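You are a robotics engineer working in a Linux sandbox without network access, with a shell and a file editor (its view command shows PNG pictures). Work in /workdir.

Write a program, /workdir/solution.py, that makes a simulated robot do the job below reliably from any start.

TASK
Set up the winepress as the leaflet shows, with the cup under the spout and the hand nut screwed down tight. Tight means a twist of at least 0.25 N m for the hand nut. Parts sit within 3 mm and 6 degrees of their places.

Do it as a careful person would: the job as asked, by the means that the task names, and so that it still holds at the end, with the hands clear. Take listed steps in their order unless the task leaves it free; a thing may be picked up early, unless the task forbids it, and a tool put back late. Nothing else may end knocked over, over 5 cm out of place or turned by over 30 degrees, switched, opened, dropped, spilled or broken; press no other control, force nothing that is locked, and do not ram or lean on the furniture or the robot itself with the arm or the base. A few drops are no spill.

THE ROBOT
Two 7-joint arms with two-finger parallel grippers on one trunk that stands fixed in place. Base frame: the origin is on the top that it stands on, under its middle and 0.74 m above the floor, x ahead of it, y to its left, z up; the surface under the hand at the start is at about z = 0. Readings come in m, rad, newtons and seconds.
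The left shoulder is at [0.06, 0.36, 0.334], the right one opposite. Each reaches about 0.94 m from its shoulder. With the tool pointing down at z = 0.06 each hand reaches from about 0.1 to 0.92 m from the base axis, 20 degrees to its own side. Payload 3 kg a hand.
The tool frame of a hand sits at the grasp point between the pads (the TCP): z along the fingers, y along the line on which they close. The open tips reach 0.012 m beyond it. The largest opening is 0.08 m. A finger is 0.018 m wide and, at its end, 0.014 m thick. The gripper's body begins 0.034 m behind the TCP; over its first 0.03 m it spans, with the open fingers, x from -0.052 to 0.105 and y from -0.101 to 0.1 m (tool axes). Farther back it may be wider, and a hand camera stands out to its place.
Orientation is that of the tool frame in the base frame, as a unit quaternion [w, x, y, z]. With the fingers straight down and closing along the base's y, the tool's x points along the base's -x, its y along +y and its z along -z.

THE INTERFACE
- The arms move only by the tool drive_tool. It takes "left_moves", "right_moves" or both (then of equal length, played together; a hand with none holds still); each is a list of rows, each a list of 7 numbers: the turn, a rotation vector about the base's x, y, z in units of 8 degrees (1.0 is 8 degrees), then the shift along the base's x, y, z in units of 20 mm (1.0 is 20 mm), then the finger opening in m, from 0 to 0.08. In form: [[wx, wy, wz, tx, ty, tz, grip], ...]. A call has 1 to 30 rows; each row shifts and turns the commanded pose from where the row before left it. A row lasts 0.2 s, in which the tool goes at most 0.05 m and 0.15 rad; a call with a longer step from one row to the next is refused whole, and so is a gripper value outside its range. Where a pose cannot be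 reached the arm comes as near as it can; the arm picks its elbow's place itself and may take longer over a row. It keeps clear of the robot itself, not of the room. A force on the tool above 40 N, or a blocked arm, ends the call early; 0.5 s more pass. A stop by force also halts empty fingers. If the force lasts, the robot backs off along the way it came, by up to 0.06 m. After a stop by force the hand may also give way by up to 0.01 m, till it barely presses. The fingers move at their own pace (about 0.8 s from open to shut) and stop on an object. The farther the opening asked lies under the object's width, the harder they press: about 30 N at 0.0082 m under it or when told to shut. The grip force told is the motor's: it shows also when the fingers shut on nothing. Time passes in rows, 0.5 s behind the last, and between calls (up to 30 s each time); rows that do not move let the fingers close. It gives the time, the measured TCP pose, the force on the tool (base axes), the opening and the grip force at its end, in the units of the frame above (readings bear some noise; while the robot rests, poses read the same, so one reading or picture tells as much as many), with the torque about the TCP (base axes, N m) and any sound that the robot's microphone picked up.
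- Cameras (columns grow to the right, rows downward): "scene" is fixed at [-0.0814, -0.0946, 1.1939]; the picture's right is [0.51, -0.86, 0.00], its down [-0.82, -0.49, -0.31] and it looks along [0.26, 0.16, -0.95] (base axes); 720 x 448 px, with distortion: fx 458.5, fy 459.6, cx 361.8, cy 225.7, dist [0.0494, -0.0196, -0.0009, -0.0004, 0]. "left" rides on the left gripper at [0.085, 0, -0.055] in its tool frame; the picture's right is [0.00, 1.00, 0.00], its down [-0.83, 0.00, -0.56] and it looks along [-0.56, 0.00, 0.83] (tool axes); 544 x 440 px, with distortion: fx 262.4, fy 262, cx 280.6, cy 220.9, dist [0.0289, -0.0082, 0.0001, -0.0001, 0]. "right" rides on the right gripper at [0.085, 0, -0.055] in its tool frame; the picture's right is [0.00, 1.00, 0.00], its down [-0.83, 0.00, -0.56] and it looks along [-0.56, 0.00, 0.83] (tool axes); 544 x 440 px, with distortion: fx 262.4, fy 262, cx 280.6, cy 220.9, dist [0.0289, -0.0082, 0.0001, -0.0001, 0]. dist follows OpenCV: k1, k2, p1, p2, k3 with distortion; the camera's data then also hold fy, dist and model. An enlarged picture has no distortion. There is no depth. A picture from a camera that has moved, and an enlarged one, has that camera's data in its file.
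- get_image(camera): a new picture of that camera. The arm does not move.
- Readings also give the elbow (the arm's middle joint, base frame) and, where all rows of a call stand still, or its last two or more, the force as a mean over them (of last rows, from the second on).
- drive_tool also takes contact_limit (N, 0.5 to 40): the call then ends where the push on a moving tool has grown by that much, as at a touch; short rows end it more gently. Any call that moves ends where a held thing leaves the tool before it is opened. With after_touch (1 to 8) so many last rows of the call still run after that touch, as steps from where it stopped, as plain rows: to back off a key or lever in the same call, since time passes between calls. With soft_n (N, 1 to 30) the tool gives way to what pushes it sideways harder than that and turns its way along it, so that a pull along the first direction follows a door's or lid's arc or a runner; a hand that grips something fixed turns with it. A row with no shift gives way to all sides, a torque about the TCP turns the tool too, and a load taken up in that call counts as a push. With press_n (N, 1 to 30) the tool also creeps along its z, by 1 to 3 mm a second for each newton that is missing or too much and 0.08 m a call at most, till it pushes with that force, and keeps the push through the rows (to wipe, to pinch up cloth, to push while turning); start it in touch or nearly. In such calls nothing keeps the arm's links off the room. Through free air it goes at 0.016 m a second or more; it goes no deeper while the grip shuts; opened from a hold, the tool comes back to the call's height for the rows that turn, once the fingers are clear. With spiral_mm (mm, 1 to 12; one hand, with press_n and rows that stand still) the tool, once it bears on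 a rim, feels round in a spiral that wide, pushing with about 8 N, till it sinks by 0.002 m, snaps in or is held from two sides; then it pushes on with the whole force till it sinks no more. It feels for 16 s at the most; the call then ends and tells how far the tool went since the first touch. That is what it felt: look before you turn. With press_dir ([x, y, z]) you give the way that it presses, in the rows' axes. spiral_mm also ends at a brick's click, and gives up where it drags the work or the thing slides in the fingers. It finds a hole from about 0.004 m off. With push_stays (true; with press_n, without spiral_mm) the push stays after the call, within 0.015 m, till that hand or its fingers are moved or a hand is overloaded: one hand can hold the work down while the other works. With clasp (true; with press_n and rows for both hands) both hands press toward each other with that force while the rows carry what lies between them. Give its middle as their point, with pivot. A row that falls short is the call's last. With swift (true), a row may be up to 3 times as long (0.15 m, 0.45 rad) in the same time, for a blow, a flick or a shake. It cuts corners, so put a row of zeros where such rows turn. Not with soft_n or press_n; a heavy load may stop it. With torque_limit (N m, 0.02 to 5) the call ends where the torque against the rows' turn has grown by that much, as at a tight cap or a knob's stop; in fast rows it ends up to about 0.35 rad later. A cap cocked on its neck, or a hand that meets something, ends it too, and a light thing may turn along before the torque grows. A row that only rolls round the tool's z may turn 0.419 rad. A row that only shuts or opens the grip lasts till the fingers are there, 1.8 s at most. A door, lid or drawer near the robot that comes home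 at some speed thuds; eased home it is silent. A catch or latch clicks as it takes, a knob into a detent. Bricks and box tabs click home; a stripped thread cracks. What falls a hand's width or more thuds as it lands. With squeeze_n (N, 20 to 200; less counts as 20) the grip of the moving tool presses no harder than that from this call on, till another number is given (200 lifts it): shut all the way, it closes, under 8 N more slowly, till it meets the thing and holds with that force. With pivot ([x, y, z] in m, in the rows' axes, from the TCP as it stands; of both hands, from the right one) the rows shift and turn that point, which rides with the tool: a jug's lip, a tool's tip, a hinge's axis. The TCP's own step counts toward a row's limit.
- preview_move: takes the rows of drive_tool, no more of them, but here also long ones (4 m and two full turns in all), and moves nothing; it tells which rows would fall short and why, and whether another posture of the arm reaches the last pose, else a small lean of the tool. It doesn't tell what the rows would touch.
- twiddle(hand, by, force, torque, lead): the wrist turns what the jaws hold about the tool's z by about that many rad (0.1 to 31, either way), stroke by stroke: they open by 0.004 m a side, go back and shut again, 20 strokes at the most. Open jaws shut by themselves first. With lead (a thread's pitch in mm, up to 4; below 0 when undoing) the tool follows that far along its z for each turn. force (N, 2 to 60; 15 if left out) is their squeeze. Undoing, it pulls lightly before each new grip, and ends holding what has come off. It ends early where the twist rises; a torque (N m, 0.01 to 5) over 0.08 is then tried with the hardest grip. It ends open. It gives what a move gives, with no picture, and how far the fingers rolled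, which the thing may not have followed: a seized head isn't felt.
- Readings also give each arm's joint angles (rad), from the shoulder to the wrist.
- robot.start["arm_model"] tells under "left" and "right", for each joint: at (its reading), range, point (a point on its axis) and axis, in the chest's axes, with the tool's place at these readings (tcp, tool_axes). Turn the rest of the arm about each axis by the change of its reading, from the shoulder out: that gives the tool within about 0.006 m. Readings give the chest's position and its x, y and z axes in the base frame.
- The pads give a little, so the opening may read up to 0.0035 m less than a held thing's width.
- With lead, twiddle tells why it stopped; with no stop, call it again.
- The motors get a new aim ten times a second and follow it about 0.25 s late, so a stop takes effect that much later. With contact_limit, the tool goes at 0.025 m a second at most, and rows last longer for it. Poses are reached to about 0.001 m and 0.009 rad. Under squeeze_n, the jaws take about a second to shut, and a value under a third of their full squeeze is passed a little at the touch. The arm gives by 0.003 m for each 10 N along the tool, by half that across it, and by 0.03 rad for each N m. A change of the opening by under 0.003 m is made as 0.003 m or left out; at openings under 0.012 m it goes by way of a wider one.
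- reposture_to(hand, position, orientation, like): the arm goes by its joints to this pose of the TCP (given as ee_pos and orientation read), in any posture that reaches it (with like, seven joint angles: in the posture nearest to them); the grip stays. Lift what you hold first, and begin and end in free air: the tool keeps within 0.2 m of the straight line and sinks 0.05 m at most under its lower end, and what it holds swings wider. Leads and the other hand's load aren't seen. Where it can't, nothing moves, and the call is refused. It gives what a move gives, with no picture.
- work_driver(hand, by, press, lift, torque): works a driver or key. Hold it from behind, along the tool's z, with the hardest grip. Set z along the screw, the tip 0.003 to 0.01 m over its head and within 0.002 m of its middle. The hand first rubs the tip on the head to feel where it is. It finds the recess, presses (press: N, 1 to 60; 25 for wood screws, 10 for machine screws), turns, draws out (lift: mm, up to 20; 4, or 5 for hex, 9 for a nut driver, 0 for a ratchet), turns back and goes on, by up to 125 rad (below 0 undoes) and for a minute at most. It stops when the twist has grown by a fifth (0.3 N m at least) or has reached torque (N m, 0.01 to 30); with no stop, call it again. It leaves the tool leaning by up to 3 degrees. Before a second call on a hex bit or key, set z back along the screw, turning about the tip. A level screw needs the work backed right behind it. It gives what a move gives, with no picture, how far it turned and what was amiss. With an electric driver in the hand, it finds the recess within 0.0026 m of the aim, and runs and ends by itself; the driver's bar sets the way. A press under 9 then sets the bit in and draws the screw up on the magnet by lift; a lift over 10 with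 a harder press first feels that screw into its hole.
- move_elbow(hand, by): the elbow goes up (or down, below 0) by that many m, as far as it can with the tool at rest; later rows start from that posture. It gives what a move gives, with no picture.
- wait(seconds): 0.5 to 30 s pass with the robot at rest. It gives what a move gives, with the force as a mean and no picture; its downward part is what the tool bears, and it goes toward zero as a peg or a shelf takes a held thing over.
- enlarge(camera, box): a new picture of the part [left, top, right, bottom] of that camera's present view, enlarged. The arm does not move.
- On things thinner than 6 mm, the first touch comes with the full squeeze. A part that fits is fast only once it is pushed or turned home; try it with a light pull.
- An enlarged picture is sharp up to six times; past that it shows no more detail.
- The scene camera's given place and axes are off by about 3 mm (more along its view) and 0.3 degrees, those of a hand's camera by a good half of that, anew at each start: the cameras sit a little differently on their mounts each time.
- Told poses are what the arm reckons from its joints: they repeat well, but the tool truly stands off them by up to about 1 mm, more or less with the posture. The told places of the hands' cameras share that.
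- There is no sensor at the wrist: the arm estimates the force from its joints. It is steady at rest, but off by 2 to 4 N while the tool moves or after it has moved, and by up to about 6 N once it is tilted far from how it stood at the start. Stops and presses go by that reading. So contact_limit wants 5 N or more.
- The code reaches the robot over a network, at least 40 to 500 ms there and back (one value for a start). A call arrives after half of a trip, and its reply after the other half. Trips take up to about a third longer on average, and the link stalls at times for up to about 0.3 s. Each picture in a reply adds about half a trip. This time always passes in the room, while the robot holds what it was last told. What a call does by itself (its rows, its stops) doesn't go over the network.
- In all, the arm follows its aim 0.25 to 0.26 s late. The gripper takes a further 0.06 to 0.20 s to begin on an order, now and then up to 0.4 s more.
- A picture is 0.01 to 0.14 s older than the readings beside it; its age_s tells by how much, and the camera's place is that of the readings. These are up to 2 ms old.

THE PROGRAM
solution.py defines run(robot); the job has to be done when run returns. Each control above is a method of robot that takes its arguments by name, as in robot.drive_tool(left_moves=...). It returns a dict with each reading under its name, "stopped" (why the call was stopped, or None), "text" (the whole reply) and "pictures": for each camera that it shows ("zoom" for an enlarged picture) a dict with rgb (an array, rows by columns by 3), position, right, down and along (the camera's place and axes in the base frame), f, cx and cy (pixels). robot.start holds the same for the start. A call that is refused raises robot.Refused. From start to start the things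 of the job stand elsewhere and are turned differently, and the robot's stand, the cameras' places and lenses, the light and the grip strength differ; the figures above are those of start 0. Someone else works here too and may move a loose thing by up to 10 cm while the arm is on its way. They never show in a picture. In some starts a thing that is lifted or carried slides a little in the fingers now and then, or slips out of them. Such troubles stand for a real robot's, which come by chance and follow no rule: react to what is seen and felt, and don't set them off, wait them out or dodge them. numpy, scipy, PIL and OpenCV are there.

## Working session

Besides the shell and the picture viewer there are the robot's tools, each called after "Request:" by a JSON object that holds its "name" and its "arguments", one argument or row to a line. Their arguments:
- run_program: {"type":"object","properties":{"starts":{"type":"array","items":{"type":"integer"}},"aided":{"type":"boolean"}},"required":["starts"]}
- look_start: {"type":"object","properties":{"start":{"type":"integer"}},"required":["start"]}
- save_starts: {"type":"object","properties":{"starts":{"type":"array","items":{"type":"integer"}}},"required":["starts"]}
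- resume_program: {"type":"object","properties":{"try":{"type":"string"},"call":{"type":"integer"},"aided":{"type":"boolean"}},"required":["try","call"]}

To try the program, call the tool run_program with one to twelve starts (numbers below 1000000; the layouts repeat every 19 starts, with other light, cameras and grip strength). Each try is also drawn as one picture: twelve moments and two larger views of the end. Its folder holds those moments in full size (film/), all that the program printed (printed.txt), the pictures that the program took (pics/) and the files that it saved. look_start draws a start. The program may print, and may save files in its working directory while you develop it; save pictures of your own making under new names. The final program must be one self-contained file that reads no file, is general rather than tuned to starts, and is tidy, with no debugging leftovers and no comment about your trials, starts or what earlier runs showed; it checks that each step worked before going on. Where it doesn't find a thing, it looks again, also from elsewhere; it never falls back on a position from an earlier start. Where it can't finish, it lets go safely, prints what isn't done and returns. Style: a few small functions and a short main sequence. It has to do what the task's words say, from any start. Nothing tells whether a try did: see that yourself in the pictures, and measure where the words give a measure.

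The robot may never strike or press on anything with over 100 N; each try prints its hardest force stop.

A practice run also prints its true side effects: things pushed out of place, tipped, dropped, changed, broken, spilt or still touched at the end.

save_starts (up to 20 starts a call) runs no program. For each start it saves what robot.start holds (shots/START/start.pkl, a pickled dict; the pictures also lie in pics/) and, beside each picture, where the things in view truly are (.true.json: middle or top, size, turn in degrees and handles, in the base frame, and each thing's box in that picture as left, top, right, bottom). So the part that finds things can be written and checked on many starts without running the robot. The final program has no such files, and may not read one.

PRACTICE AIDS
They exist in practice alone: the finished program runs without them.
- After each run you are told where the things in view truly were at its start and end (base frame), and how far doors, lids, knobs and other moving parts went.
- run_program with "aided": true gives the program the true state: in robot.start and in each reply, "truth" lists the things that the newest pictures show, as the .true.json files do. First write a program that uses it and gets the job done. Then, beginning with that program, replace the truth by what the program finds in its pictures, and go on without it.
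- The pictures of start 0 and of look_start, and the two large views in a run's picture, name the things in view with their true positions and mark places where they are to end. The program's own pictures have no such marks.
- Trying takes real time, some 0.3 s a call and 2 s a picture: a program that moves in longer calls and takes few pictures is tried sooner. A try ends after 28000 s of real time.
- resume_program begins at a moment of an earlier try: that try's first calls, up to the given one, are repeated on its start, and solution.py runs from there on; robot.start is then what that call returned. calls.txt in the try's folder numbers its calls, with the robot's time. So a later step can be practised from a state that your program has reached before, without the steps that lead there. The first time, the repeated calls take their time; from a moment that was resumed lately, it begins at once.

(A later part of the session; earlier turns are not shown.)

```bash
cd /workdir; cat src/a_*.py src/b_*.py
```

```text
"""Sets up the winepress: cup, half boards, two layers of blocks, plate, washer and hand nut.

Lengths are in metres, angles in radians, and poses are 4 x 4 matrices in the base frame.
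"""
from contextlib import suppress
from dataclasses import dataclass
from functools import cached_property
from itertools import chain, product

import cv2
import numpy as np
from scipy import ndimage
from scipy.linalg import eigh
from scipy.optimize import least_squares
from scipy.sparse.csgraph import shortest_path
from scipy.spatial import ConvexHull, cKDTree
from scipy.spatial.transform import Rotation

MM = 0.001
DEG = np.pi / 180
UP = np.array([0.0, 0.0, 1.0])
HANDS = ("left", "right")


# ---------------------------------------------------------------- poses and shapes

def frame(position=(0, 0, 0), turn=(0, 0, 0)):
    pose = np.eye(4)
    pose[:3, :3], pose[:3, 3] = Rotation.from_rotvec(turn).as_matrix(), position
    return pose


def flat(x=0.0, y=0.0, z=0.0, yaw=0.0):
    return frame((x, y, z), (0, 0, yaw))


def tool(x, y, z, yaw=0.0, lean=0.0):
    """A hand that points down; its wrist leans toward the yaw's heading, away from its camera."""
    return flat(x, y, z, yaw) @ frame(turn=(0, np.pi + lean, 0))


def shifted(pose, by):
    return frame(by) @ pose


def apply(pose, points):
    return points @ pose[:3, :3].T + pose[:3, 3]


def inverse(pose):
    return np.linalg.inv(pose)


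def yaw_of(pose):
    return np.arctan2(pose[1, 0], pose[0, 0])


def turn_between(a, b):
    return Rotation.from_matrix(b[:3, :3] @ a[:3, :3].T).as_rotvec()


def gap(a, b):
    return np.linalg.norm(a[:3, 3] - b[:3, 3])


def unit(vectors):
    return vectors / (np.linalg.norm(vectors, axis=-1, keepdims=True) + 1e-12)


def box(x0, x1, y0, y1, z0, z1):
    """Corners of a box; like the other building blocks it takes millimetres."""
    return np.array(list(product((x0, x1), (y0, y1), (z0, z1)))) * MM


def circle(radius, z, x=0.0, y=0.0, start=0.0, end=2 * np.pi, count=49):
    angle = np.linspace(start, end, count)
    return np.c_[x + radius * np.cos(angle), y + radius * np.sin(angle), np.full(count, z)] * MM


def disc(radius, z0, z1, **where):
    return np.r_[circle(radius, z0, **where), circle(radius, z1, **where)]


def around(solid, count):
    return [apply(flat(yaw=2 * np.pi * i / count), solid) for i in range(count)]


def mirrored(solid):
    return [solid, solid * (-1, 1, 1)]


def spaced(a, b, step):
    count = max(1, round(np.linalg.norm(b - a) / step))
    return a + (np.arange(count)[:, None] + 0.5) / count * (b - a)


class Shape:
    """A union of convex solids, with points along its edges and along the lines drawn on it.

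    rim is the width of the blue band along its upper edge, if it has one.
    """

    def __init__(self, solids, lines=(), step=1.5 * MM, rim=0.0):
        hulls = [ConvexHull(solid) for solid in solids]
        self.planes = [np.unique(hull.equations.round(7), axis=0) for hull in hulls]
        self.solids, self.corners, self.rim = solids, np.concatenate(solids), rim
        self.middle = (self.corners.min(0) + self.corners.max(0)) / 2
        self.radius = np.linalg.norm(self.corners - self.middle, axis=1).max()
        rows = []
        for hull in hulls:
            for i, k in np.argwhere(hull.neighbors > np.arange(len(hull.neighbors))[:, None]):
                faces = hull.equations[[i, hull.neighbors[i, k]], :3]
                if faces[0] @ faces[1] < 0.9999:
                    a, b = hull.points[np.delete(hull.simplices[i], k)]
                    rows += [(point, unit(b - a), *faces) for point in spaced(a, b, step)]
        rows = np.array(rows)
        point, one, other = rows[:, 0], rows[:, 2], rows[:, 3]
        sides = (one - other, other - one, one + other)
        filled = sum(self.distance(point + 0.3 * MM * unit(side)) < -0.1 * MM for side in sides)
        self.sharp = (one * other).sum(1) < 0.85
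        keep = np.where(self.sharp, filled % 2 == 0, filled == 0)
        drawn = [(point, unit(b - a), (0, 0, 0), (0, 0, 0))
                 for line in lines for a, b in zip(line, line[1:]) for point in spaced(a, b, step)]
        self.edges = np.concatenate([rows[keep], np.reshape(drawn, (-1, 4, 3))])
        self.sharp = np.r_[self.sharp[keep], np.ones(len(drawn), bool)]

    @cached_property
    def skin(self):
        """About sixty points spread over the edges."""
        return self.edges[::len(self.edges) // 60 + 1, 0]

    def distance(self, points):
        """A lower bound of each point's distance from the shape, negative inside."""
        return np.min([(points @ planes[:, :3].T + planes[:, 3]).max(-1) for planes in self.planes], axis=0)

    def hides(self, eye, points, margin=-0.1 * MM):
        """Which points cannot be seen from the eye because the shape is in the way."""
        hidden = np.zeros(len(points), bool)
        for planes in self.planes:
            height = points @ planes[:, :3].T + planes[:, 3] - margin
            slope = (eye - points) @ planes[:, :3].T
            crossing = -height / np.where(np.abs(slope) < 1e-12, 1e-12, slope)
            enters = np.where(slope < 0, crossing, 0).max(1)
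            hidden |= np.maximum(enters, 0) < np.minimum(np.where(slope < 0, 1, crossing).min(1), 1)
        return hidden

    def outline(self, eye):
        """Points and directions of the edges that show from the eye."""
        point, along, one, other = self.edges.transpose(1, 0, 2)
        front, back = (((eye - point) * face).sum(1) >= 0 for face in (one, other))
        shows = np.flatnonzero(np.where(self.sharp, front | back, front != back))
        shows = shows[~self.hides(eye, point[shows])]
        return point[shows], along[shows]


def line(*points):
    return np.array(points) * MM


PRESS = Shape(
    [box(-114.6, 193.3, -104.3, 104.3, 0, 12), disc(99.6, 61.6, 81.2), box(95, 131, -10.8, 10.8, 60, 72),
     disc(77.8, 84.5, 96), disc(66.7, 96, 140), *around(box(68.8, 76.6, -9.9, 9.9, 96, 164.8), 20),
     np.r_[disc(8, 139, 245), circle(6, 247)]],
    [circle(32.2, 12, x=146.4), circle(34, 12, x=146.4), circle(95, 81.2), circle(77.8, 138.6), circle(77.8, 151.2)],
    step=3 * MM)
HALF_BOARD = Shape(
    [disc(66.3, 0, 14, start=0.0377, end=np.pi - 0.0377, count=33),
     np.r_[box(-19, 19, 26.5, 40.5, 14, 25), box(-16, 16, 26.5, 40.5, 25, 30)],
     *mirrored(np.r_[box(41.4, 50, 7.5, 29.5, 14, 14), box(44, 50, 7.5, 29.5, 14, 20)])],
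    [circle(9.5, 14, start=0.27, end=np.pi - 0.27, count=13)])
BLOCK = Shape(
    [box(-50, 50, -10, 10, 4, 22),
     *[np.r_[box(*wide, -10, 10, low, low), box(*narrow, -10, 10, high, high)]
       for wide, narrow in (((-19.5, 19.5), (-17.6, 17.6)), ((40.7, 50), (42.5, 50)), ((-40.7, -50), (-42.5, -50)))
       for low, high in ((4, 0), (22, 26))]])
PLATE = Shape([disc(43, 0, 6.5), disc(18, 6.5, 21)], [circle(8.8, 21)])
WASHER = Shape([disc(18, 0, 7)], [circle(10, 7)])
PEG_REST = Shape([disc(42, 0, 2, count=13), disc(7, 2, 13, count=13)], step=1)
NUT = Shape([disc(24, 8, 24), disc(15, 0, 8),
             *around(np.r_[disc(5.8, 9.7, 22.3, x=22.6, count=17), disc(4.2, 8, 24, x=22.6, count=17)], 6)],
            [circle(8.5, 24), circle(10, 0)])
CUP = Shape([np.concatenate([circle(*ring, count=33)
                             for ring in ((25, 0), (26.8, 0.5), (28, 1.8), (28.5, 3.5), (28.7, 38.8))])], rim=2.4 * MM)
LEAFLET = Shape(
    [np.r_[box(-210, 210, -96, -94, 3, 3), box(-210, 210, 52.4, 54.4, 265, 266)]],
    [line((50, -90.6, 14), (152, -90.6, 14), (152, -57.6, 72.5), (50, -57.6, 72.5), (50, -90.6, 14))], step=6 * MM)
FINGER = Shape([box(-9, 9, 0, 15, -6, 12), np.r_[box(-9, 9, 7, 15, -6, -6), box(-11, 11, 12, 27, -40, -25)]],
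               step=5 * MM)
PRESS_BULK = Shape([box(-115, 194, -105, 105, 0, 8.5), *around(disc(11, 12, 60, x=-89, count=9), 3),
                    disc(101, 60, 82, count=25), box(95, 131, -11, 11, 60, 72), disc(79, 82, 140, count=25),
                    *around(box(68, 77, -21, 21, 140, 165), 12), disc(8, 140, 247, count=13)], step=1)
LEAFLET_BULK = Shape([np.r_[box(-210, 210, -96, 96, 0, 3), box(-210, 210, 52, 56, 265, 266)]], step=1)
WALL = Shape([box(0, 300, -1500, 1500, -100, 1500)], step=1)
ARM_BASE = Shape([np.r_[disc(80, 0, 60, count=13), circle(60, 140, count=13), box(-110, 65, -108, 108, 0, 30)],
                  disc(60, 140, 390, count=13)], step=1)
SHOULDER = Shape([disc(86, 90, 180, count=25), disc(62, -130, 130, count=13)[:, (0, 2, 1)] + 0.334 * UP], step=1)
POLE = Shape([disc(48, 0, 70, count=13), box(-125, 68, -25, 25, 65, 120),
              np.r_[circle(19, 100, x=-5, count=9), circle(19, 1100, x=-205, count=9)]], step=1)


# ---------------------------------------------------------------- pictures

TABLE_TINT = np.array([5.0, 0.06, 0.17])
TABLE_COLOUR = (-0.1, -0.01, 0.01), (0.6, 0.05, 0.05)
WALL_COLOUR = (-0.6, -0.23, 0.07), (0.8, 0.07, 0.15)
POMACE_COLOUR = (-1.2, 0.5, -0.6), (0.6, 0.3, 0.25)


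@dataclass(eq=False)
class Thing:
    shape: Shape
    pose: np.ndarray
    score: float = 1.0

    @property
    def middle(self):
        return apply(self.pose, self.shape.middle)

    def distance(self, points):
        return self.shape.distance(apply(inverse(self.pose), points))

    def hides(self, eye, points, margin=0.5 * MM):
        back = inverse(self.pose)
        return self.shape.hides(apply(back, eye), apply(back, points), margin)


def turned(thing, turn, shift=0):
    """The thing's pose after a turn about its middle, and a shift."""
    return frame(thing.middle + shift, turn) @ frame(-thing.middle) @ thing.pose


def gradient(image, blur):
    """Slopes along the rows and columns, per length of the blur."""
    smooth = cv2.GaussianBlur(image, (0, 0), blur)
    return [cv2.Sobel(smooth, cv2.CV_32F, *way, scale=blur / 8) for way in ((1, 0), (0, 1))]


def camera_pose(data):
    pose = np.eye(4)
    pose[:3] = np.transpose([data[key] for key in ("right", "down", "along", "position")])
    return pose


class Picture:
    """An undistorted picture, the camera's pose, and the things known to block its view."""

    def __init__(self, data, pose, blockers=()):
        self.data, self.pose, self.eye, self.blockers = data, pose, pose[:3, 3], list(blockers)
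        self.focus, self.centre = data["f"], np.array([data["cx"], data["cy"]])
        self.rgb = np.asarray(data["rgb"], np.float32)
        self.size = np.array(self.rgb.shape[1::-1])

    def relative_to(self, origin):
        """The same picture, with all places told in that frame."""
        back = inverse(origin)
        return Picture(self.data, back @ self.pose, [Thing(each.shape, back @ each.pose) for each in self.blockers])

    def project(self, points):
        local = (points - self.eye) @ self.pose[:3, :3]
        return self.centre + self.focus * local[..., :2] / np.maximum(local[..., 2:], 1e-4)

    def covers(self, pixels, border=3):
        return ((pixels >= border) & (pixels < self.size - 1 - border)).all(-1)

    def pixels_per_metre(self, point):
        return self.focus / ((point - self.eye) @ self.pose[:3, 2])

    def shows(self, points, others=()):
        seen = self.covers(self.project(points))
        for thing in [*self.blockers, *others]:
            seen[seen] = ~thing.hides(self.eye, points[seen])
        return seen

    def has_good_view(self, thing, others=(), share=0.95):
        line_of_sight = self.eye - thing.middle
        return (np.linalg.norm(line_of_sight) < 0.8 and unit(line_of_sight)[2] > 0.45
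                and self.shows(apply(thing.pose, thing.shape.corners) + 2 * MM * UP, others).mean() >= share)

    def edges_of(self, thing, others=()):
        """The thing's edge points in view (in its own frame), and their normals in the picture."""
        local, along = thing.shape.outline(apply(inverse(thing.pose), self.eye))
        points = apply(thing.pose, local)
        run = self.project(apply(thing.pose, local + 0.1 * MM * along)) - self.project(points)
        seen = self.shows(points, others)
        return local[seen], unit(run[seen])[:, ::-1] * (1, -1)

    def slopes(self, thing, grain=0.0):
        """The colours' slopes along the rows and columns, fit for finding the thing to within the grain.

        A blue rim is made to count as one edge, along its middle.
        """
        scale = np.clip(self.pixels_per_metre(thing.middle), 0, 12 / MM)
        blur, rim = max(1.0, 0.6 * grain * scale), thing.shape.rim * scale
        colours = np.sqrt(self.rgb + 10)
        if not rim:
            return gradient(colours, blur)
        blue = cv2.GaussianBlur(colours[..., 2] - colours[..., 0], (0, 0), max(0.5, rim / 8))
        band = cv2.morphologyEx(blue, cv2.MORPH_TOPHAT, np.ones((2 * int(rim) + 3,) * 2))
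        blur = 0.7 * max(blur, rim / 3)
        bends = gradient(np.dstack(gradient(band, blur)), blur)
        crest = bends[0][..., :1] + bends[1][..., 1:] < 0
        beside = cv2.dilate(cv2.GaussianBlur(band, (0, 0), blur), np.ones((2 * int(3 * blur) + 1,) * 2)) < 0.4
        return [np.dstack([24 * bend * crest, slope * beside[..., None]])
                for bend, slope in zip(bends, gradient(colours, blur))]

    def mask(self, things):
        mask = np.zeros(self.rgb.shape[:2], np.uint8)
        for thing in things:
            for solid in thing.shape.solids:
                points = apply(thing.pose, solid)
                points = points[(points - self.eye) @ self.pose[:3, 2] > 0.01]
                if len(points) > 2:
                    cv2.fillConvexPoly(mask, cv2.convexHull(self.project(points).round().astype(np.int32)), 1)
        return mask

    @cached_property
    def tints(self):
        """Brightness, red over green and green over blue, each against the table's own."""
        red, green, blue = np.log(cv2.GaussianBlur(self.rgb, (0, 0), 0.7) + 3).transpose(2, 0, 1)
        tints = np.dstack([green, red - green, green - blue])
        beige = (np.abs(tints - TABLE_TINT) < (0.7, 0.09, 0.1)).all(-1)
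        return tints - (np.median(tints[beige], axis=0) if beige.mean() > 0.03 else TABLE_TINT)

    def likeness(self, colour):
        usual, spread = colour
        return np.exp(-0.5 * (np.square((self.tints - usual) / spread).sum(-1) / 2) ** 2).astype(np.float32)


def sample(image, pixels):
    pixels = pixels.astype(np.float32)
    return cv2.remap(image, pixels[..., 0], pixels[..., 1], cv2.INTER_LINEAR, borderMode=cv2.BORDER_REPLICATE)


def edge_strength(slopes, pixels, normals):
    """How clearly an edge runs through the pixels, square to the normals; from 0 to 1."""
    sx, sy = (sample(slope, pixels) for slope in slopes)
    nx, ny = normals[:, None, :1], normals[:, None, 1:]
    across, aslant = (np.linalg.norm(part, axis=-1) for part in (sx * nx + sy * ny, sx * ny - sy * nx))
    strength = np.maximum(across - aslant, 0)
    return strength / (strength + 0.25)


def search(picture, thing, reach, yaws=(0,), others=(), grain=1.5 * MM):
    """The level shift and turn of the thing at which its edges meet the picture's best."""
    slopes = picture.slopes(thing, grain)
    steps = np.arange(-round(reach / grain), round(reach / grain) + 1) * grain
    shifts = np.array([(x, y, 0) for x, y in product(steps, steps) if np.hypot(x, y) <= reach + grain / 2])
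    best = Thing(thing.shape, thing.pose, 0.0)
    for yaw in yaws:
        pose = turned(thing, yaw * UP)
        local, normals = picture.edges_of(Thing(thing.shape, pose), others)
        if len(local) < 20:
            continue
        thin = slice(None, None, len(local) // 250 + 1)
        pixels = picture.project(apply(pose, local[thin])[:, None] + shifts)
        scores = (edge_strength(slopes, pixels, normals[thin]) * picture.covers(pixels)).mean(0)
        if scores.max() > best.score:
            best = Thing(thing.shape, shifted(pose, shifts[scores.argmax()]), scores.max())
    return best


def nearest_edges(slopes, pixels, normals, spread):
    """For each point, the distance along its normal to a near and clear edge, and how clear that is."""
    steps = np.arange(-np.ceil(2.5 * spread), np.ceil(2.5 * spread) + 1)
    profile = edge_strength(slopes, pixels[:, None] + steps[:, None] * normals[:, None], normals)
    before, peak, after = profile[:, :-2], profile[:, 1:-1], profile[:, 2:]
    merit = peak * ((peak >= before) & (peak > after)) * np.exp(-0.5 * (steps[1:-1] / spread) ** 2)
    at = np.arange(len(pixels)), merit.argmax(1)
    fraction = 0.5 * (before - after)[at] / np.minimum((before + after - 2 * peak)[at], -1e-6)
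    return steps[1:-1][at[1]] + np.clip(fraction, -0.5, 0.5), peak[at] * (merit[at] > 0)


def fit(picture, thing, slack, others=(), reach=2 * MM):
    """Refines a pose on the picture's edges.

    slack tells how far it may well be off: along the base's x, y, z, then about them.
    The score is the share of the thing's edges that the picture bears out; less if those all run one way.
    """
    slopes, scale = picture.slopes(thing), picture.pixels_per_metre(thing.middle)
    change, stiffness, pose = np.zeros(6), np.diag(1 / np.square(slack)), thing.pose
    fine = max(1.5, thing.shape.rim * scale / 2)
    for i, spread in enumerate(np.geomspace(np.clip(reach * scale, 2, 30), fine, 8).tolist() + [fine] * 2):
        if i % 4 == 0:
            local, normals = picture.edges_of(Thing(thing.shape, pose), others)
            if len(local) < 20:
                return Thing(thing.shape, pose, 0.0)
        points = apply(pose, local)
        pixels = picture.project(points)
        miss, clear = nearest_edges(slopes, pixels, normals, spread)
        pull = np.stack([((picture.project(points + 1e-5 * axis) - pixels) * normals).sum(1) / 1e-5
                         for axis in np.eye(3)], axis=1)
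        effect = np.c_[pull, np.cross(points - apply(pose, thing.shape.middle), pull)]
        step = np.zeros(6)
        for _ in range(4):
            weight = (clear / spread / (1 + ((miss - effect @ step) / (0.6 * spread)) ** 2)) ** 2 * 200 / len(miss)
            step = np.linalg.solve(effect.T * weight @ effect + stiffness,
                                   effect.T @ (weight * miss) - stiffness @ change)
        change += step
        pose = turned(thing, change[3:], change[:3])
    met = (np.abs(miss) < max(fine, 0.35 * MM * scale)) & (clear > 0.25)
    weakest = eigh(normals.T * met @ normals, normals.T @ normals + 1e-6 * np.eye(2), eigvals_only=True)[0]
    return Thing(thing.shape, pose, min(met.mean(), weakest + 0.3))
```

```bash
cd /workdir; cat src/c_*.py src/d_*.py
```

```text
# ---------------------------------------------------------------- finding things

STANDING = [30 * MM, 30 * MM, 0.3 * MM, 0.1 * DEG, 0.1 * DEG, 20 * DEG]
RAISED = [30 * MM, 30 * MM, 10 * MM, 0.1 * DEG, 0.1 * DEG, 20 * DEG]
LEANING = [30 * MM, 30 * MM, 10 * MM, 15 * DEG, 15 * DEG, 20 * DEG]
TILTS = [(0, 0, 0), *unit(circle(1, 0, count=7)[1:]) * 18 * DEG]
GRID = np.stack(np.meshgrid(np.arange(-0.2, 1.1, 0.004), np.arange(-0.9, 0.9, 0.004), indexing="ij"), -1)


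def from_above(picture, image, z):
    """The image's values on GRID at that height; zero where the picture does not reach."""
    pixels = picture.project(np.dstack([GRID, np.full(GRID.shape[:2], z)]))
    return sample(image, pixels) * picture.covers(pixels)


def peaks(values, width, least):
    """The places on GRID where the smoothed values peak, the highest first."""
    smooth = cv2.GaussianBlur(values.astype(np.float32), (0, 0), width / 0.004)
    found = (smooth > least) & (smooth == ndimage.maximum_filter(smooth, 11))
    return GRID[found][np.argsort(-smooth[found])]


def find_wall(pictures):
    """A frame on the table's far edge, where the green wall begins, with x into the wall."""
    green, border, rise = [], [], []
    for picture in pictures:
        wall = cv2.GaussianBlur(from_above(picture, picture.likeness(WALL_COLOUR), 0), (0, 0), 1.5)
        table = ndimage.binary_dilation(from_above(picture, picture.likeness(TABLE_COLOUR), 0) > 0.2, iterations=5)
        slope = np.dstack(np.gradient(wall))
        steep = table & (np.linalg.norm(slope, axis=-1) > 0.03)
        green.append(GRID[wall > 0.6]), border.append(GRID[steep]), rise.append(slope[steep])
    green, border, rise = (np.concatenate(each) for each in (green, border, rise))
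    bounds, best = np.arange(0.3, 1.3, 0.004), (15, None)
    for yaw in np.arange(-80, 80, 0.5) * DEG:
        way = np.array([np.cos(yaw), np.sin(yaw)])
        edge = np.histogram(border @ way, bounds, weights=(rise @ way) * (unit(rise) @ way > 0.9))[0]
        merit = np.convolve(edge, (1, 2, 1), "same") - 0.01 * np.searchsorted(np.sort(green @ way), bounds[1:] - 0.02)
        if merit.max() > best[0]:
            best = merit.max(), flat(yaw=yaw) @ flat(x=bounds[merit.argmax()])
    return best[1]


def find_press(picture):
    for spot in peaks(from_above(picture, picture.likeness(POMACE_COLOUR), 0.14), 0.04, 0.25)[:1]:
        basket = search(picture, Thing(PRESS, flat(*spot)), 0.04, np.arange(0, 18, 3) * DEG, grain=3 * MM)
        basket = fit(picture, basket, STANDING, reach=3 * MM)
        return clearest(fit(picture, Thing(PRESS, basket.pose @ flat(yaw=stave * 18 * DEG)), STANDING)
                        for stave in range(20))
    return Thing(PRESS, flat(), 0.0)


def find_leaflet(picture, wall, others):
    """It stands along the wall. The score counts edges out of view as missing."""
    best = Thing(LEAFLET, flat(), 0.0)
    for along in np.arange(-1.1, 1.1, 0.08):
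        guess = Thing(LEAFLET, wall @ flat(-0.14, along, 0, -90 * DEG))
        if len(picture.edges_of(guess, others)[0]) > 60:
            found = fit(picture, search(picture, guess, 0.06, np.arange(-9, 10, 3) * DEG, others, 6 * MM),
                        STANDING, others, 6 * MM)
            found.score *= len(picture.edges_of(found, others)[0]) / len(LEAFLET.outline(np.array([0, -1, 1]))[0])
            best = clearest([best, found])
    return Thing(LEAFLET_BULK, best.pose, best.score)


def clearest(things):
    return max(things, key=lambda thing: thing.score)


def refit(picture, thing, reach, swing=0.0, others=()):
    """Finds a standing thing again, within that reach and swing of where it is thought to be."""
    yaws = np.linspace(-swing, swing, 2 * round(swing / (5 * DEG)) + 1)
    return fit(picture, search(picture, thing, reach, yaws, others, max(1.5 * MM, reach / 10)), STANDING, others)


def lowest(thing):
    return apply(thing.pose, thing.shape.corners)[:, 2].min()


def held_above(picture, thing, floor):
    """The thing, drawn along the line of sight as far as it reaches below the floor; no score if it is far off that."""
    sight, low = picture.eye - thing.middle, lowest(thing) - floor
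    pose = shifted(thing.pose, sight * max(0, -low) / sight[2])
    return Thing(thing.shape, pose, thing.score * (-8 * MM < low < 0.02))


def on_top(picture, thing, others):
    """The thing; or, if it seems sunk into the press, refitted where its line of sight comes out of that."""
    sight, skin = picture.eye - thing.middle, apply(thing.pose, thing.shape.skin)
    shifts = np.arange(21)[:, None] * MM * sight / sight[2]
    room = next(other for other in others if other.shape is PRESS).distance(skin + shifts[:, None]).min(1)
    if room[0] > -3.5 * MM or room.max() < -0.5 * MM:
        return thing
    return fit(picture, Thing(thing.shape, shifted(thing.pose, shifts[np.argmax(room >= -0.5 * MM)])), STANDING, others)


def by_its_rim(picture, cup):
    """The cup's outline is the same from both ends; the blue rim tells which end faces the camera.

    The ring printed on the press has much the same outline, but bare wood inside.
    """
    band = np.array([circle(*ring) for ring in product(np.arange(27, 30.5, 0.5), (37.6, 38.8, 40))])
    near, far = sorted((cup.pose, cup.pose @ frame(2 * CUP.middle, (np.pi, 0, 0))),
                       key=lambda pose: np.linalg.norm(apply(pose, band).mean((0, 1)) - picture.eye))
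    blue = sample(picture.tints[..., 1:].sum(-1), picture.project(apply(near, band))).min(0) < -0.3
    wooden = sample(picture.tints[..., 1], picture.project(apply(near, band * (0.6, 0.6, 1)))) > 0.2
    return Thing(CUP, near if blue.mean() > 0.3 else far, cup.score * (wooden.mean() < 0.35))


def locate(picture, guesses, reach, swing, others):
    """The best refit of the guesses, for a part that may also lie on top of something or lean on it."""
    level = [on_top(picture, refit(picture, guess, reach, swing, others), others) for guess in guesses]
    found, floor = clearest(level), max(0, lowest(guesses[0]) - 5 * MM)
    for (slack, tilt), part in product([(RAISED, (0, 0, 0)), *((LEANING, tilt) for tilt in TILTS)], level):
        if found.score < 0.85:
            guess = held_above(picture, Thing(part.shape, turned(part, tilt)), floor)
            freer = held_above(picture, fit(picture, guess, slack, others, 5 * MM), floor)
            if freer.score > max(found.score + 0.08, 0.7):
                found = freer
    return by_its_rim(picture, found) if found.shape is CUP else found


def tinted_spots(picture, kind, known):
    """The spots on the open table that have the kind's colour."""
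    table = cv2.erode((picture.likeness(TABLE_COLOUR) > 0.5).astype(np.uint8), np.ones((7, 7)))
    if table.any():
        cv2.fillConvexPoly(table, cv2.convexHull(cv2.findNonZero(table)), 1)
    free = table > cv2.dilate(picture.mask([*picture.blockers, *known]), np.ones((5, 5)))
    return peaks(from_above(picture, picture.likeness(kind.colour) * free, 0.015), 0.3 * kind.shape.radius, 0.15)[:8]


def candidates(picture, kind, known, spot, reach):
    """A pose for each way in which a part of that kind may be resting within reach of the spot."""
    found = [fit(picture, search(picture, guess, reach, stance.yaws, known, 2.5 * MM), STANDING, known, 3 * MM)
             for stance in kind.stances
             if picture.has_good_view(guess := Thing(kind.shape, flat(*spot) @ stance.pose), known, 0.5)]
    return [guess for guess in found if guess.score > 0.45]


# ---------------------------------------------------------------- the parts and their seats

LEANS = (0, 22, 10, 33, 45, 53, 60, -12, -25, -35)


@dataclass(eq=False)
class Grasp:
    """The hand's pose in a part's frame, the part's width between the pads, and the opening to come in with."""
    pose: np.ndarray
    width: float
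    gape: float


def pinch(width, sole, x=0, y=0, yaw=0, spare=24, *, lean=0):
    """A grasp in mm and degrees: the pads' middle over x, y, and the lowest edge of the finger tips at sole."""
    height = sole + 7 * np.cos(lean * DEG) + 9 * abs(np.sin(lean * DEG))
    pose = tool(x * MM, y * MM, height * MM, yaw * DEG, lean * DEG) @ frame((0, 0, -5 * MM))
    return Grasp(pose, width * MM, min(width + spare, 80) * MM)


def resting(shape, turn=(0, 0, 0)):
    """The pose of a shape that is turned like this and rests on the table, its middle over the origin."""
    pose = frame(turn=turn) @ frame(-shape.middle)
    return shifted(pose, -lowest(Thing(shape, pose)) * UP)


class Stance:
    """A way for a part to rest on the table.

    turns: in how many turns about the vertical it looks the same (0: in any).
    pinches: how to take it, told from the table under its middle; each is tried at all the leans.
    tips: the leans from which it can be tipped over by a quarter turn.
    drags: pinches that will do only for dragging it; with no width, the shut fingers bear on its top.
    """

    def __init__(self, shape, turns, pinches, turn=(0, 0, 0), tips=(), drags=()):
        self.pose, self.turns = resting(shape, np.multiply(turn, DEG)), turns
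        self.yaws = np.arange(0, 360 / turns, 8) * DEG if turns else [0]
        self.grasps, self.tips, self.drags = (
            [pinch(*each, lean=lean) for lean in leans for each in holds]
            for holds, leans in ((pinches, LEANS), (pinches, tips), (drags, (0, 25, 45, 55))))
        for grasp in self.grasps + self.tips + self.drags:
            grasp.pose = inverse(self.pose) @ grasp.pose


@dataclass(eq=False)
class Kind:
    """A kind of loose part. Its first stance is upright; each other one is tipped into the one before."""
    name: str
    shape: Shape
    count: int
    colour: tuple
    stances: list
    squeeze: float = 200

    def stance_of(self, pose):
        return max(self.stances, key=lambda stance: stance.pose[2, :3] @ pose[2, :3])

    def same_poses(self, pose):
        stance = self.stance_of(pose)
        count = stance.turns or 18
        return [pose @ inverse(stance.pose) @ flat(yaw=2 * np.pi * i / count) @ stance.pose for i in range(count)]


ASKEW = [(42, sole, x, 0, yaw) for sole in (7, 16) for x in (-25, 25) for yaw in (-45, 45)]
RIM = [(0, 14, x, y, yaw, 0) for x, y, yaw in ((57, -22, 0), (36, 10, 45), (0, 23, 90), (-36, 10, 135), (-57, -22, 180),
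                                               (-27, -24, 270), (27, -24, 270))]
PLATES = Kind("pressure plate", PLATE, 1, ((-1.3, -0.02, -0.1), (0.35, 0.05, 0.06)),
              [Stance(PLATE, 0, [(36, 8.5)], drags=[(0, 6.5, 33, 0, 0, 0)])])
NUTS = Kind("hand nut", NUT, 1, ((-0.75, 0.68, -0.02), (0.5, 0.2, 0.1)),
            [Stance(NUT, 6, [(50, 5)], drags=[(0, 24, 14, 0, 0, 0)]),
             Stance(NUT, 1, [(57, 14, 0, -4, -90)], turn=(90, 0, 0), tips=(55, 62)),
             Stance(NUT, 6, [(57, 6, 0, 0, -90)], turn=(180, 0, 0), tips=(50, 53))])
HALF_BOARDS = Kind("half board", HALF_BOARD, 2, ((-0.2, 0.22, 0.28), (0.22, 0.05, 0.08)),
                   [Stance(HALF_BOARD, 1, [(width, 15.5, 0, -0.9, yaw + back, spare) for back in (0, 180)
                                           for width, yaw, spare in ((14, 0, 24), (38, 90, 13))], drags=RIM)])
BLOCKS = Kind("block", BLOCK, 4, ((-0.7, 0.28, 0.2), (0.35, 0.09, 0.14)),
              [Stance(BLOCK, 2, [(20, 7, x) for x in (0, -35, 35)], drags=ASKEW),
               Stance(BLOCK, 2, [(20, 76, -5)], turn=(0, -90, 0), tips=(-45, -55, -35)),
               Stance(BLOCK, 2, [(26, 2, x) for x in (44, 11, -11)], turn=(90, 0, 0), tips=(45, 55), drags=ASKEW)])
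WASHERS = Kind("washer", WASHER, 1, ((-0.2, 0.17, 0.56), (0.4, 0.08, 0.13)),
               [Stance(WASHER, 0, [(36, 1)], drags=[(0, 7, 11, 0, 0, 0)])])
CUPS = Kind("cup", CUP, 1, ((-0.4, -0.02, -0.09), (0.4, 0.035, 0.045)),
            [Stance(CUP, 0, [(58, 15)]), Stance(CUP, 1, [(58, 18, 3)], turn=(0, 90, 0), tips=(55, 62)),
             Stance(CUP, 0, [(58, 18)], turn=(0, 180, 0), tips=(55, 62))], squeeze=20)
KINDS = {kind.shape: kind for kind in (PLATES, NUTS, HALF_BOARDS, BLOCKS, WASHERS, CUPS)}


@dataclass(eq=False)
class Step:
    """A step of the leaflet.

    seats: where the parts go, in the press's frame (x from the spindle toward the spout).
    grasps: those that leave the hand room at the seat.
    way: offsets from the seat through which the part comes in; it is aligned at the last one.
    play: by how much the fingers open to let go.
    """
    name: str
    kind: Kind
    seats: list
    grasps: list
    way: list
    play: float = 12 * MM


STEPS = [
    Step("cup under the spout", CUPS, [flat(0.1464, 0, 0.012)], [pinch(58, 15, lean=lean) for lean in (22, 33, 45)],
         [(0.03, 0, 0.075), (0.025, 0, 0.004), (0, 0, 0.004)]),
    Step("half boards", HALF_BOARDS, [flat(yaw=yaw) @ flat(y=0.5 * MM, z=0.14) for yaw in (0, np.pi)],
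         [pinch(14, 15.2, 12, 33.5, lean=30), pinch(14, 15.2, -12, 33.5, 180, lean=30)],
         [(0, 0.02, 0.125), (0, 0.02, 0.034), (0, 0.0003, 0.032)], 4 * MM),
    Step("lower blocks", BLOCKS, [flat(0.03, 0, 0.154, np.pi / 2), flat(-0.03, 0, 0.154, np.pi / 2)],
         [pinch(20, 17.3, 42), pinch(20, 14, 44, lean=20), pinch(20, 13, 46, lean=40)],
         [(0, 0, 0.115), (0, 0, 0.024)], 6 * MM),
    Step("upper blocks", BLOCKS, [flat(0, 0.03, 0.172), flat(0, -0.03, 0.172)],
         [pinch(20, 11, 40), pinch(20, 11, 32, lean=20), pinch(20, 11, 25, lean=45)],
         [(0, 0, 0.097), (0, 0, 0.015)], 6 * MM),
    Step("pressure plate", PLATES, [flat(z=0.198)], PLATES.stances[0].grasps[:2], [(0, 0, 0.087), (0, 0, 0.055)]),
    Step("washer", WASHERS, [flat(z=0.219)], WASHERS.stances[0].grasps[:1], [(0, 0, 0.066), (0, 0, 0.034)]),
    Step("hand nut", NUTS, [flat(z=0.238)], NUTS.stances[0].grasps[:2], [(0, 0, 0.05), (0, 0, 0.015)]),
]
NUT_DOWN = flat(z=0.226)
```

```bash
cd /workdir; cat src/e_*.py src/f_*.py
```

```text
# ---------------------------------------------------------------- the arms

EASY = np.array([0, -0.3, 0, 2.3, 0, 1.2, -0.8])
PARKED = np.array([0.7, -0.8, 0, 1.45, 0, 2.2, -0.8])
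CAMERA = frame((0.085, 0, -0.055), (0, -34.17 * DEG, 0)) @ flat(yaw=np.pi / 2)
HAND_SPHERES = np.array(
    [(0, y, z, 21) for y in range(-82, 83, 20) for z in (-54, -85)]
    + [(-36, 0, -57, 21), (-36, 0, -70, 21), (88, 0, -61, 24), (55, 0, -79, 14), (0, 0, -130, 48), (0, 0, -185, 52),
       (0, 62, -130, 28), (0, -62, -130, 28)]) * MM
FOREARM_SPHERES = np.array([(300, 0, 66), (230, 0, 62), (165, 35, 52), (115, 72, 38), (65, 82, 42), (0, 75, 60),
                            (0, 0, 58)]) * MM
FINGER_SPHERES = np.array([(3, 7.5, 4.5, 7.5), (-3, 7.5, 4.5, 7.5), (0, 9, -7, 9), (0, 16, -22, 12)]) * MM


def fingers(pose, opening):
    return [Thing(FINGER, pose @ flat(yaw=yaw) @ flat(y=opening / 2)) for yaw in (0, np.pi)]


def backed_off(pose):
    return pose @ frame((0, 0, -0.07))


def aimed(orientation, target, distance):
    """The hand's pose, turned like the one given, that puts the target in the middle of its camera's view."""
    return shifted(orientation, target - apply(orientation @ CAMERA, distance * UP))


class Arm:
    """An arm's kinematics, for many postures at once."""

    def __init__(self, start, hand):
        model, chest = start["arm_model"][hand], np.array(start["chest position"])
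        self.at, self.limits = np.array(model["at"]), np.transpose(model["range"])
        self.points, self.axes = model["point"] + chest, unit(np.array(model["axis"], float))
        self.side = np.sign(self.axes[0, 2])
        self.tool = frame(model["tcp"] + chest, Rotation.from_matrix(np.transpose(model["tool_axes"])).as_rotvec())

    def forward(self, postures):
        """The hand's poses, and each joint's place and axis."""
        turn, shift, points, axes = np.tile(np.eye(3), (len(postures), 1, 1)), 0, [], []
        for point, axis, angle in zip(self.points, self.axes, (postures - self.at).T):
            points.append(turn @ point + shift), axes.append(turn @ axis)
            turn = turn @ Rotation.from_rotvec(angle[:, None] * axis).as_matrix()
            shift = points[-1] - turn @ point
        poses = np.tile(np.eye(4), (len(postures), 1, 1))
        poses[:, :3, :3], poses[:, :3, 3] = turn, shift
        return poses @ self.tool, np.stack(points, 1), np.stack(axes, 1)

    def solve(self, postures, goals, rounds):
        """Postures near the given ones that reach the goals, and by how much they miss them."""
        for left in range(rounds, -1, -1):
            poses, points, axes = self.forward(postures)
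            turn = Rotation.from_matrix(goals[:, :3, :3] @ poses[:, :3, :3].transpose(0, 2, 1)).as_rotvec()
            miss = np.c_[goals[:, :3, 3] - poses[:, :3, 3], turn]
            if not left:
                return postures, np.abs(miss).max(1)
            moves = np.concatenate([np.cross(axes, poses[:, None, :3, 3] - points), axes], 2)
            undo = moves @ np.linalg.inv(moves.transpose(0, 2, 1) @ moves + 1e-4 * np.eye(6))
            low, high = np.maximum(0.4 - np.abs(postures[None] - self.limits[:, None]), 0)
            wish = (low - high) * (left > 4)
            step = wish + (undo @ (miss - (wish[:, None] @ moves)[:, 0])[..., None])[..., 0]
            postures = np.clip(postures + step / np.maximum(1, np.abs(step).max(1, keepdims=True) / 0.3), *self.limits)

    def postures_for(self, goals, swivel):
        """Postures that reach the goals, with the elbow swung aside by about the swivel."""
        reach = goals[:, :2, 3] - self.points[0, :2]
        heading, yaw = np.arctan2(reach[:, 1], reach[:, 0]), np.arctan2(-goals[:, 0, 1], goals[:, 1, 1])
        postures = np.tile(EASY + swivel * np.array([-0.9, 0.4 * swivel, 1, 0, -0.5, 0, 0]), (len(goals), 1))
        postures[:, 0] += self.side * heading
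        postures[:, 6] += (self.side * (heading - yaw) - EASY[6] + np.pi) % (2 * np.pi) - np.pi
        return self.solve(np.clip(postures, *self.limits), goals, 24)

    def legs(self, a, b):
        """Postures on the straight way from a to b, so close that the robot makes no detour of its own between them.

        It would where the hand sags by 0.05 m, or swings out by 0.2 m.
        """
        places = self.forward(np.linspace(a, b, 9))[0][:, :3, 3]
        sag = places[[0, -1], 2].min() - places[:, 2].min()
        swing = np.linalg.norm(places - np.linspace(places[0], places[-1], 9), axis=1).max()
        if sag < 0.025 and swing < 0.14 and np.abs(b - a)[:6].max() < 1.2:
            return [b]
        return self.legs(a, (a + b) / 2) + self.legs((a + b) / 2, b)

    def spheres(self, postures, opening, load=None):
        """Centres and radii of spheres that wrap the arm, its hand and what that carries."""
        poses, points, axes = self.forward(postures)
        jaw = FINGER_SPHERES + (0, opening / 2, 0, 0)
        parts = [HAND_SPHERES, jaw, jaw * (1, -1, 1, 1)]
        if load:
            parts.append(np.c_[apply(load.pose, load.shape.skin), np.zeros(len(load.shape.skin))])
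        hand = np.concatenate(parts)
        upper, elbow, wrist, roll = (points[:, i] for i in (2, 3, 5, 6))
        forearm = axes[:, 4] * np.sign(((wrist - elbow) * axes[:, 4]).sum(1, keepdims=True))
        links = [(upper, 0.068), (roll - 0.107 * poses[:, :3, 2], 0.052)]
        links += [(elbow + side * axes[:, 3], 0.066) for side in (-0.055, 0, 0.055)]
        links += [(wrist - back * forearm + self.side * aside * axes[:, 5], radius)
                  for back, aside, radius in FOREARM_SPHERES]
        centres = np.concatenate([hand[:, :3] @ poses[:, :3, :3].transpose(0, 2, 1) + poses[:, None, :3, 3],
                                  np.stack([centre for centre, _ in links], 1)], 1)
        return centres, np.r_[hand[:, 3], [radius for _, radius in links]]


@dataclass
class Mover:
    """Plans for one arm among obstacles, each given with the berth it wants, and the other arm's spheres."""
    arm: Arm
    opening: float
    load: Thing
    obstacles: list
    other_arm: tuple

    @cached_property
    def other_arm_tree(self):
        return cKDTree(self.other_arm[0][0])

    def clearance(self, postures, floor):
        centres, radii = self.arm.spheres(postures, self.opening, self.load)
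        room = np.full(centres.shape[:2], 0.05)
        radii = np.broadcast_to(radii, room.shape)
        for thing, berth in self.obstacles:
            near = np.linalg.norm(centres - thing.middle, axis=-1) - radii < thing.shape.radius + berth + 0.05
            room[near] = np.minimum(room[near], thing.distance(centres[near]) - radii[near] - berth)
        distance, which = self.other_arm_tree.query(centres, 3)
        room = np.minimum(room, (distance - self.other_arm[1][which]).min(-1) - radii - 0.015)
        return np.minimum(room, 5 * (centres[..., 2] - radii - floor)).min(1)

    def trace(self, postures, ways, floor=-5 * MM):
        """Follows each way in straight lines; gives how comfortable that is, or -inf where it cannot be done."""
        trail, worst = [postures], 0
        for a, b in zip(ways.transpose(1, 0, 2, 3), ways.transpose(1, 0, 2, 3)[1:]):
            count = int(np.linalg.norm((b - a)[:, :3, 3], axis=1).max() / 0.04) + 1
            for share in np.arange(1, count + 1) / count:
                goals = b.copy()
                goals[:, :3, 3] = (a + share * (b - a))[:, :3, 3]
                postures, miss = self.arm.solve(postures, goals, 3)
                trail.append(postures)
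                worst = np.maximum(worst, miss)
        trail = np.array(trail)
        low, high = self.arm.limits
        slack = np.minimum(trail - low - (0, 0, 0, 0.35, 0, 0, 0), high - trail).min((0, 2))
        able = (worst < MM) & (slack > 0.04)
        room = np.full(len(ways), -1.0)
        if able.any():
            room[able] = self.clearance(trail[:, able].reshape(-1, 7), floor).reshape(len(trail), -1).min(0)
        comfort = np.minimum(slack / 0.3, 1) + np.minimum(room / 0.015, 1) - 0.1 * np.abs(trail[-1][:, [2, 4]]).sum(1)
        return np.where(able & (room > 0), comfort, -np.inf)

    def rate(self, ways):
        """For each way, the comfort of the best posture to begin it in, and that posture."""
        ways = np.array(ways)
        comforts, starts = np.full(len(ways), -np.inf), np.zeros((len(ways), 7))
        for swivel in (0, 0.7, -0.7, 1.5, -1.5):
            postures, miss = self.arm.postures_for(ways[:, 0], swivel)
            tried = np.flatnonzero((miss < MM) & (comforts < 1.5))
            if len(tried):
                comfort = self.trace(postures[tried], ways[tried])
                better = tried[comfort > comforts[tried]]
                comforts[tried], starts[better] = np.maximum(comforts[tried], comfort), postures[better]
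        return comforts, starts

    def strain(self, a, b, floor, least_room):
        """The cost of going from one posture to another: for passing close to things, and for carrying high."""
        postures = np.linspace(a, b, 33)
        room, places = self.clearance(postures, floor), self.arm.forward(postures)[0][:, :3, 3]
        if room.min() < least_room:
            return np.inf
        toll = np.maximum(1 - room / 0.03, 0) + places[:, 2] * bool(self.load)
        return 15 * toll @ np.linalg.norm(np.gradient(places, axis=0), axis=1)

    def waypoints(self, start, goal):
        """The start, the goal, and postures to go by: backed off, raised, drawn away from the trunk, and folded up."""
        seeds = np.array([start, goal, (start + goal) / 2])
        poses = self.arm.forward(seeds)[0]
        heights, nodes = poses[:, 2, 3], [seeds[:2], self.arm.solve(seeds, backed_off(poses), 12)[0]]
        for ahead, rise, level in ((0, 0.02, heights[:2].max()), (0, 0.04, 0.12), (0, 0.07, 0.2), (0, 0.1, 0.33),
                                   (0, 0.15, 0.45), (0.08, 0.04, 0.12), (0.1, 0.1, 0.33)):
            raised = shifted(poses, (ahead, 0, 0))
            raised[:, 2, 3] = np.maximum(heights + rise, level)
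            nodes.append(self.arm.solve(seeds, raised, 12)[0])
        return np.concatenate([*nodes, [np.r_[seed[0], PARKED[1:6], seed[6]] for seed in seeds], [PARKED, EASY]])

    def route(self, start, goal, floor):
        """Postures to go through, joint by joint, from the start to the goal; None if there is no free route."""
        nodes = self.waypoints(start, goal)
        least_room = np.full(len(nodes), 8 * MM)
        least_room[:2] = np.minimum(8 * MM, self.clearance(nodes[:2], floor) - 2 * MM)
        cost, checked = 0.4 + np.abs(nodes[:, None] - nodes).max(-1), set()
        while True:
            length, before = shortest_path(cost, return_predecessors=True, indices=0)
            if np.isinf(length[1]):
                return None
            route = [1]
            while route[0] != 0:
                route.insert(0, before[route[0]])
            if not (fresh := set(zip(route, route[1:])) - checked):
                return nodes[route[1:]]
            for a, b in fresh:
                cost[b, a] = cost[a, b] = cost[a, b] + self.strain(nodes[a], nodes[b], floor, least_room[[a, b]].min())
                checked |= {(a, b), (b, a)}


# ---------------------------------------------------------------- the robot's controls

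class Trouble(Exception):
    """Something did not go as planned; the message tells what."""


class Stuck(Exception):
    """Trying again will not help."""


class Hand:
    """An arm with its gripper and camera.

    load: what it holds, in the tool's frame. way_out: the poses that lead from where it is back into free air.
    mount: how its camera sits off its told place. drift: how the pose reading is off the camera's steadier one.
    """

    def __init__(self, robot, name):
        self.robot, self.name, self.arm = robot, name, Arm(robot.start, name)
        self.readings, self.lens = dict(robot.start), robot.start["pictures"][name]
        self.opening, self.load, self.lost_at, self.way_out = 0.08, None, None, []
        self.mount, self.drift = np.eye(4), np.eye(4)
        self.attempt, self.failures = None, []

    def call(self, control, **arguments):
        """Runs a control; gives why it was stopped, or None."""
        try:
            self.readings.update(getattr(self.robot, control)(**arguments))
        except self.robot.Refused as refusal:
            raise Trouble(f"{control} was refused: {refusal}") from None
        stopped = self.readings["stopped"]
        if self.load and ("left the tool" in (stopped or "") or self.is_empty):
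            self.readings.update(self.robot.wait(seconds=2))
            name = KINDS[self.load.shape].name
            if self.is_empty:
                self.load, self.lost_at = None, self.pose[:2, 3]
            raise Trouble(f"the {name} slipped in the {self.name} hand" + " and fell" * (not self.load))
        return stopped

    def reading(self, name):
        return np.array(self.readings[f"{self.name}_{name}"])

    @property
    def posture(self):
        return self.reading("joint angles")

    @property
    def pose(self):
        turn = Rotation.from_quat(np.roll(self.reading("orientation"), -1)).as_rotvec()
        return frame(self.reading("ee_pos"), turn) @ self.drift

    @property
    def is_empty(self):
        return self.reading("grip_width") < 4 * MM

    @property
    def held(self):
        return Thing(self.load.shape, self.pose @ self.load.pose)

    def rows(self, goal, shares):
        """The rows that go straight to the goal, each by its share of the way."""
        step = np.r_[turn_between(self.pose, goal) / (8 * DEG), (goal - self.pose)[:3, 3] / 0.02]
        return {f"{self.name}_moves": [[*(share * step).tolist(), self.opening] for share in shares]}

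    def can_reach(self, goal):
        self.call("preview_move", **self.rows(goal, [1]))
        return "fall short" not in self.readings["text"]

    def drive(self, goal, **guards):
        """Goes straight to the goal, slowing down toward it."""
        length = max(gap(self.pose, goal) / 0.012, np.linalg.norm(turn_between(self.pose, goal)) / 0.045)
        shares = -np.diff(np.linspace(1, 0, min(int(length) + 4, 31)) ** 2.5)
        return self.call("drive_tool", **self.rows(goal, shares), **guards)

    def feel(self, goal):
        """Goes toward the goal till it is there or touches something; gives the distance left."""
        for _ in range(4):
            before = self.pose
            if not self.drive(goal, contact_limit=8) or gap(before, self.pose) < 1.5 * MM:
                break
        return gap(self.pose, goal)

    def wipe(self, goal):
        """Bears down lightly on what lies under the finger tips, and draws it along to the goal."""
        self.call("drive_tool", **self.rows(goal, [0] * 6 + [0.05] * 20), press_n=8, press_dir=[0, 0, -1])

    def grip(self, opening, **limits):
        self.opening = float(min(opening, 0.08))
        self.call("drive_tool", **{f"{self.name}_moves": [[0, 0, 0, 0, 0, 0, self.opening]]}, **limits)

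    def jump(self, posture):
        goal, self.drift = self.arm.forward(posture[None])[0][0], np.eye(4)
        stopped = self.call("reposture_to", hand=self.name, position=goal[:3, 3].tolist(), like=posture.tolist(),
                            orientation=np.roll(Rotation.from_matrix(goal[:3, :3]).as_quat(), 1).tolist())
        if stopped or np.ptp(self.arm.forward(np.array([self.posture, posture]))[1], axis=0).max() > 0.05:
            raise Trouble(stopped or f"the {self.name} arm took another posture")

    def picture(self, thing=None):
        """The camera's whole view, or the part of it around the thing."""
        size = np.array(np.shape(self.lens["rgb"])[1::-1])
        middle, half = size / 2, size / 2
        if thing:
            pixels = Picture(self.lens, self.pose @ CAMERA).project(apply(thing.pose, thing.shape.corners))
            low, high = np.clip(pixels.min(0), 0, size), np.clip(pixels.max(0), 0, size)
            half = half * np.clip(1.35 * ((high - low) / size).max(), 0.2, 1)
            middle = np.clip((low + high) / 2, half, size - half)
        self.call("enlarge", camera=self.name, box=np.r_[middle - half, middle + half].round().astype(int).tolist())
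        data = self.readings["pictures"]["zoom"]
        self.drift = self.drift @ inverse(self.pose) @ camera_pose(data) @ inverse(CAMERA)
        return Picture(data, camera_pose(data) @ self.mount, fingers(self.pose, self.reading("grip_width")))
```

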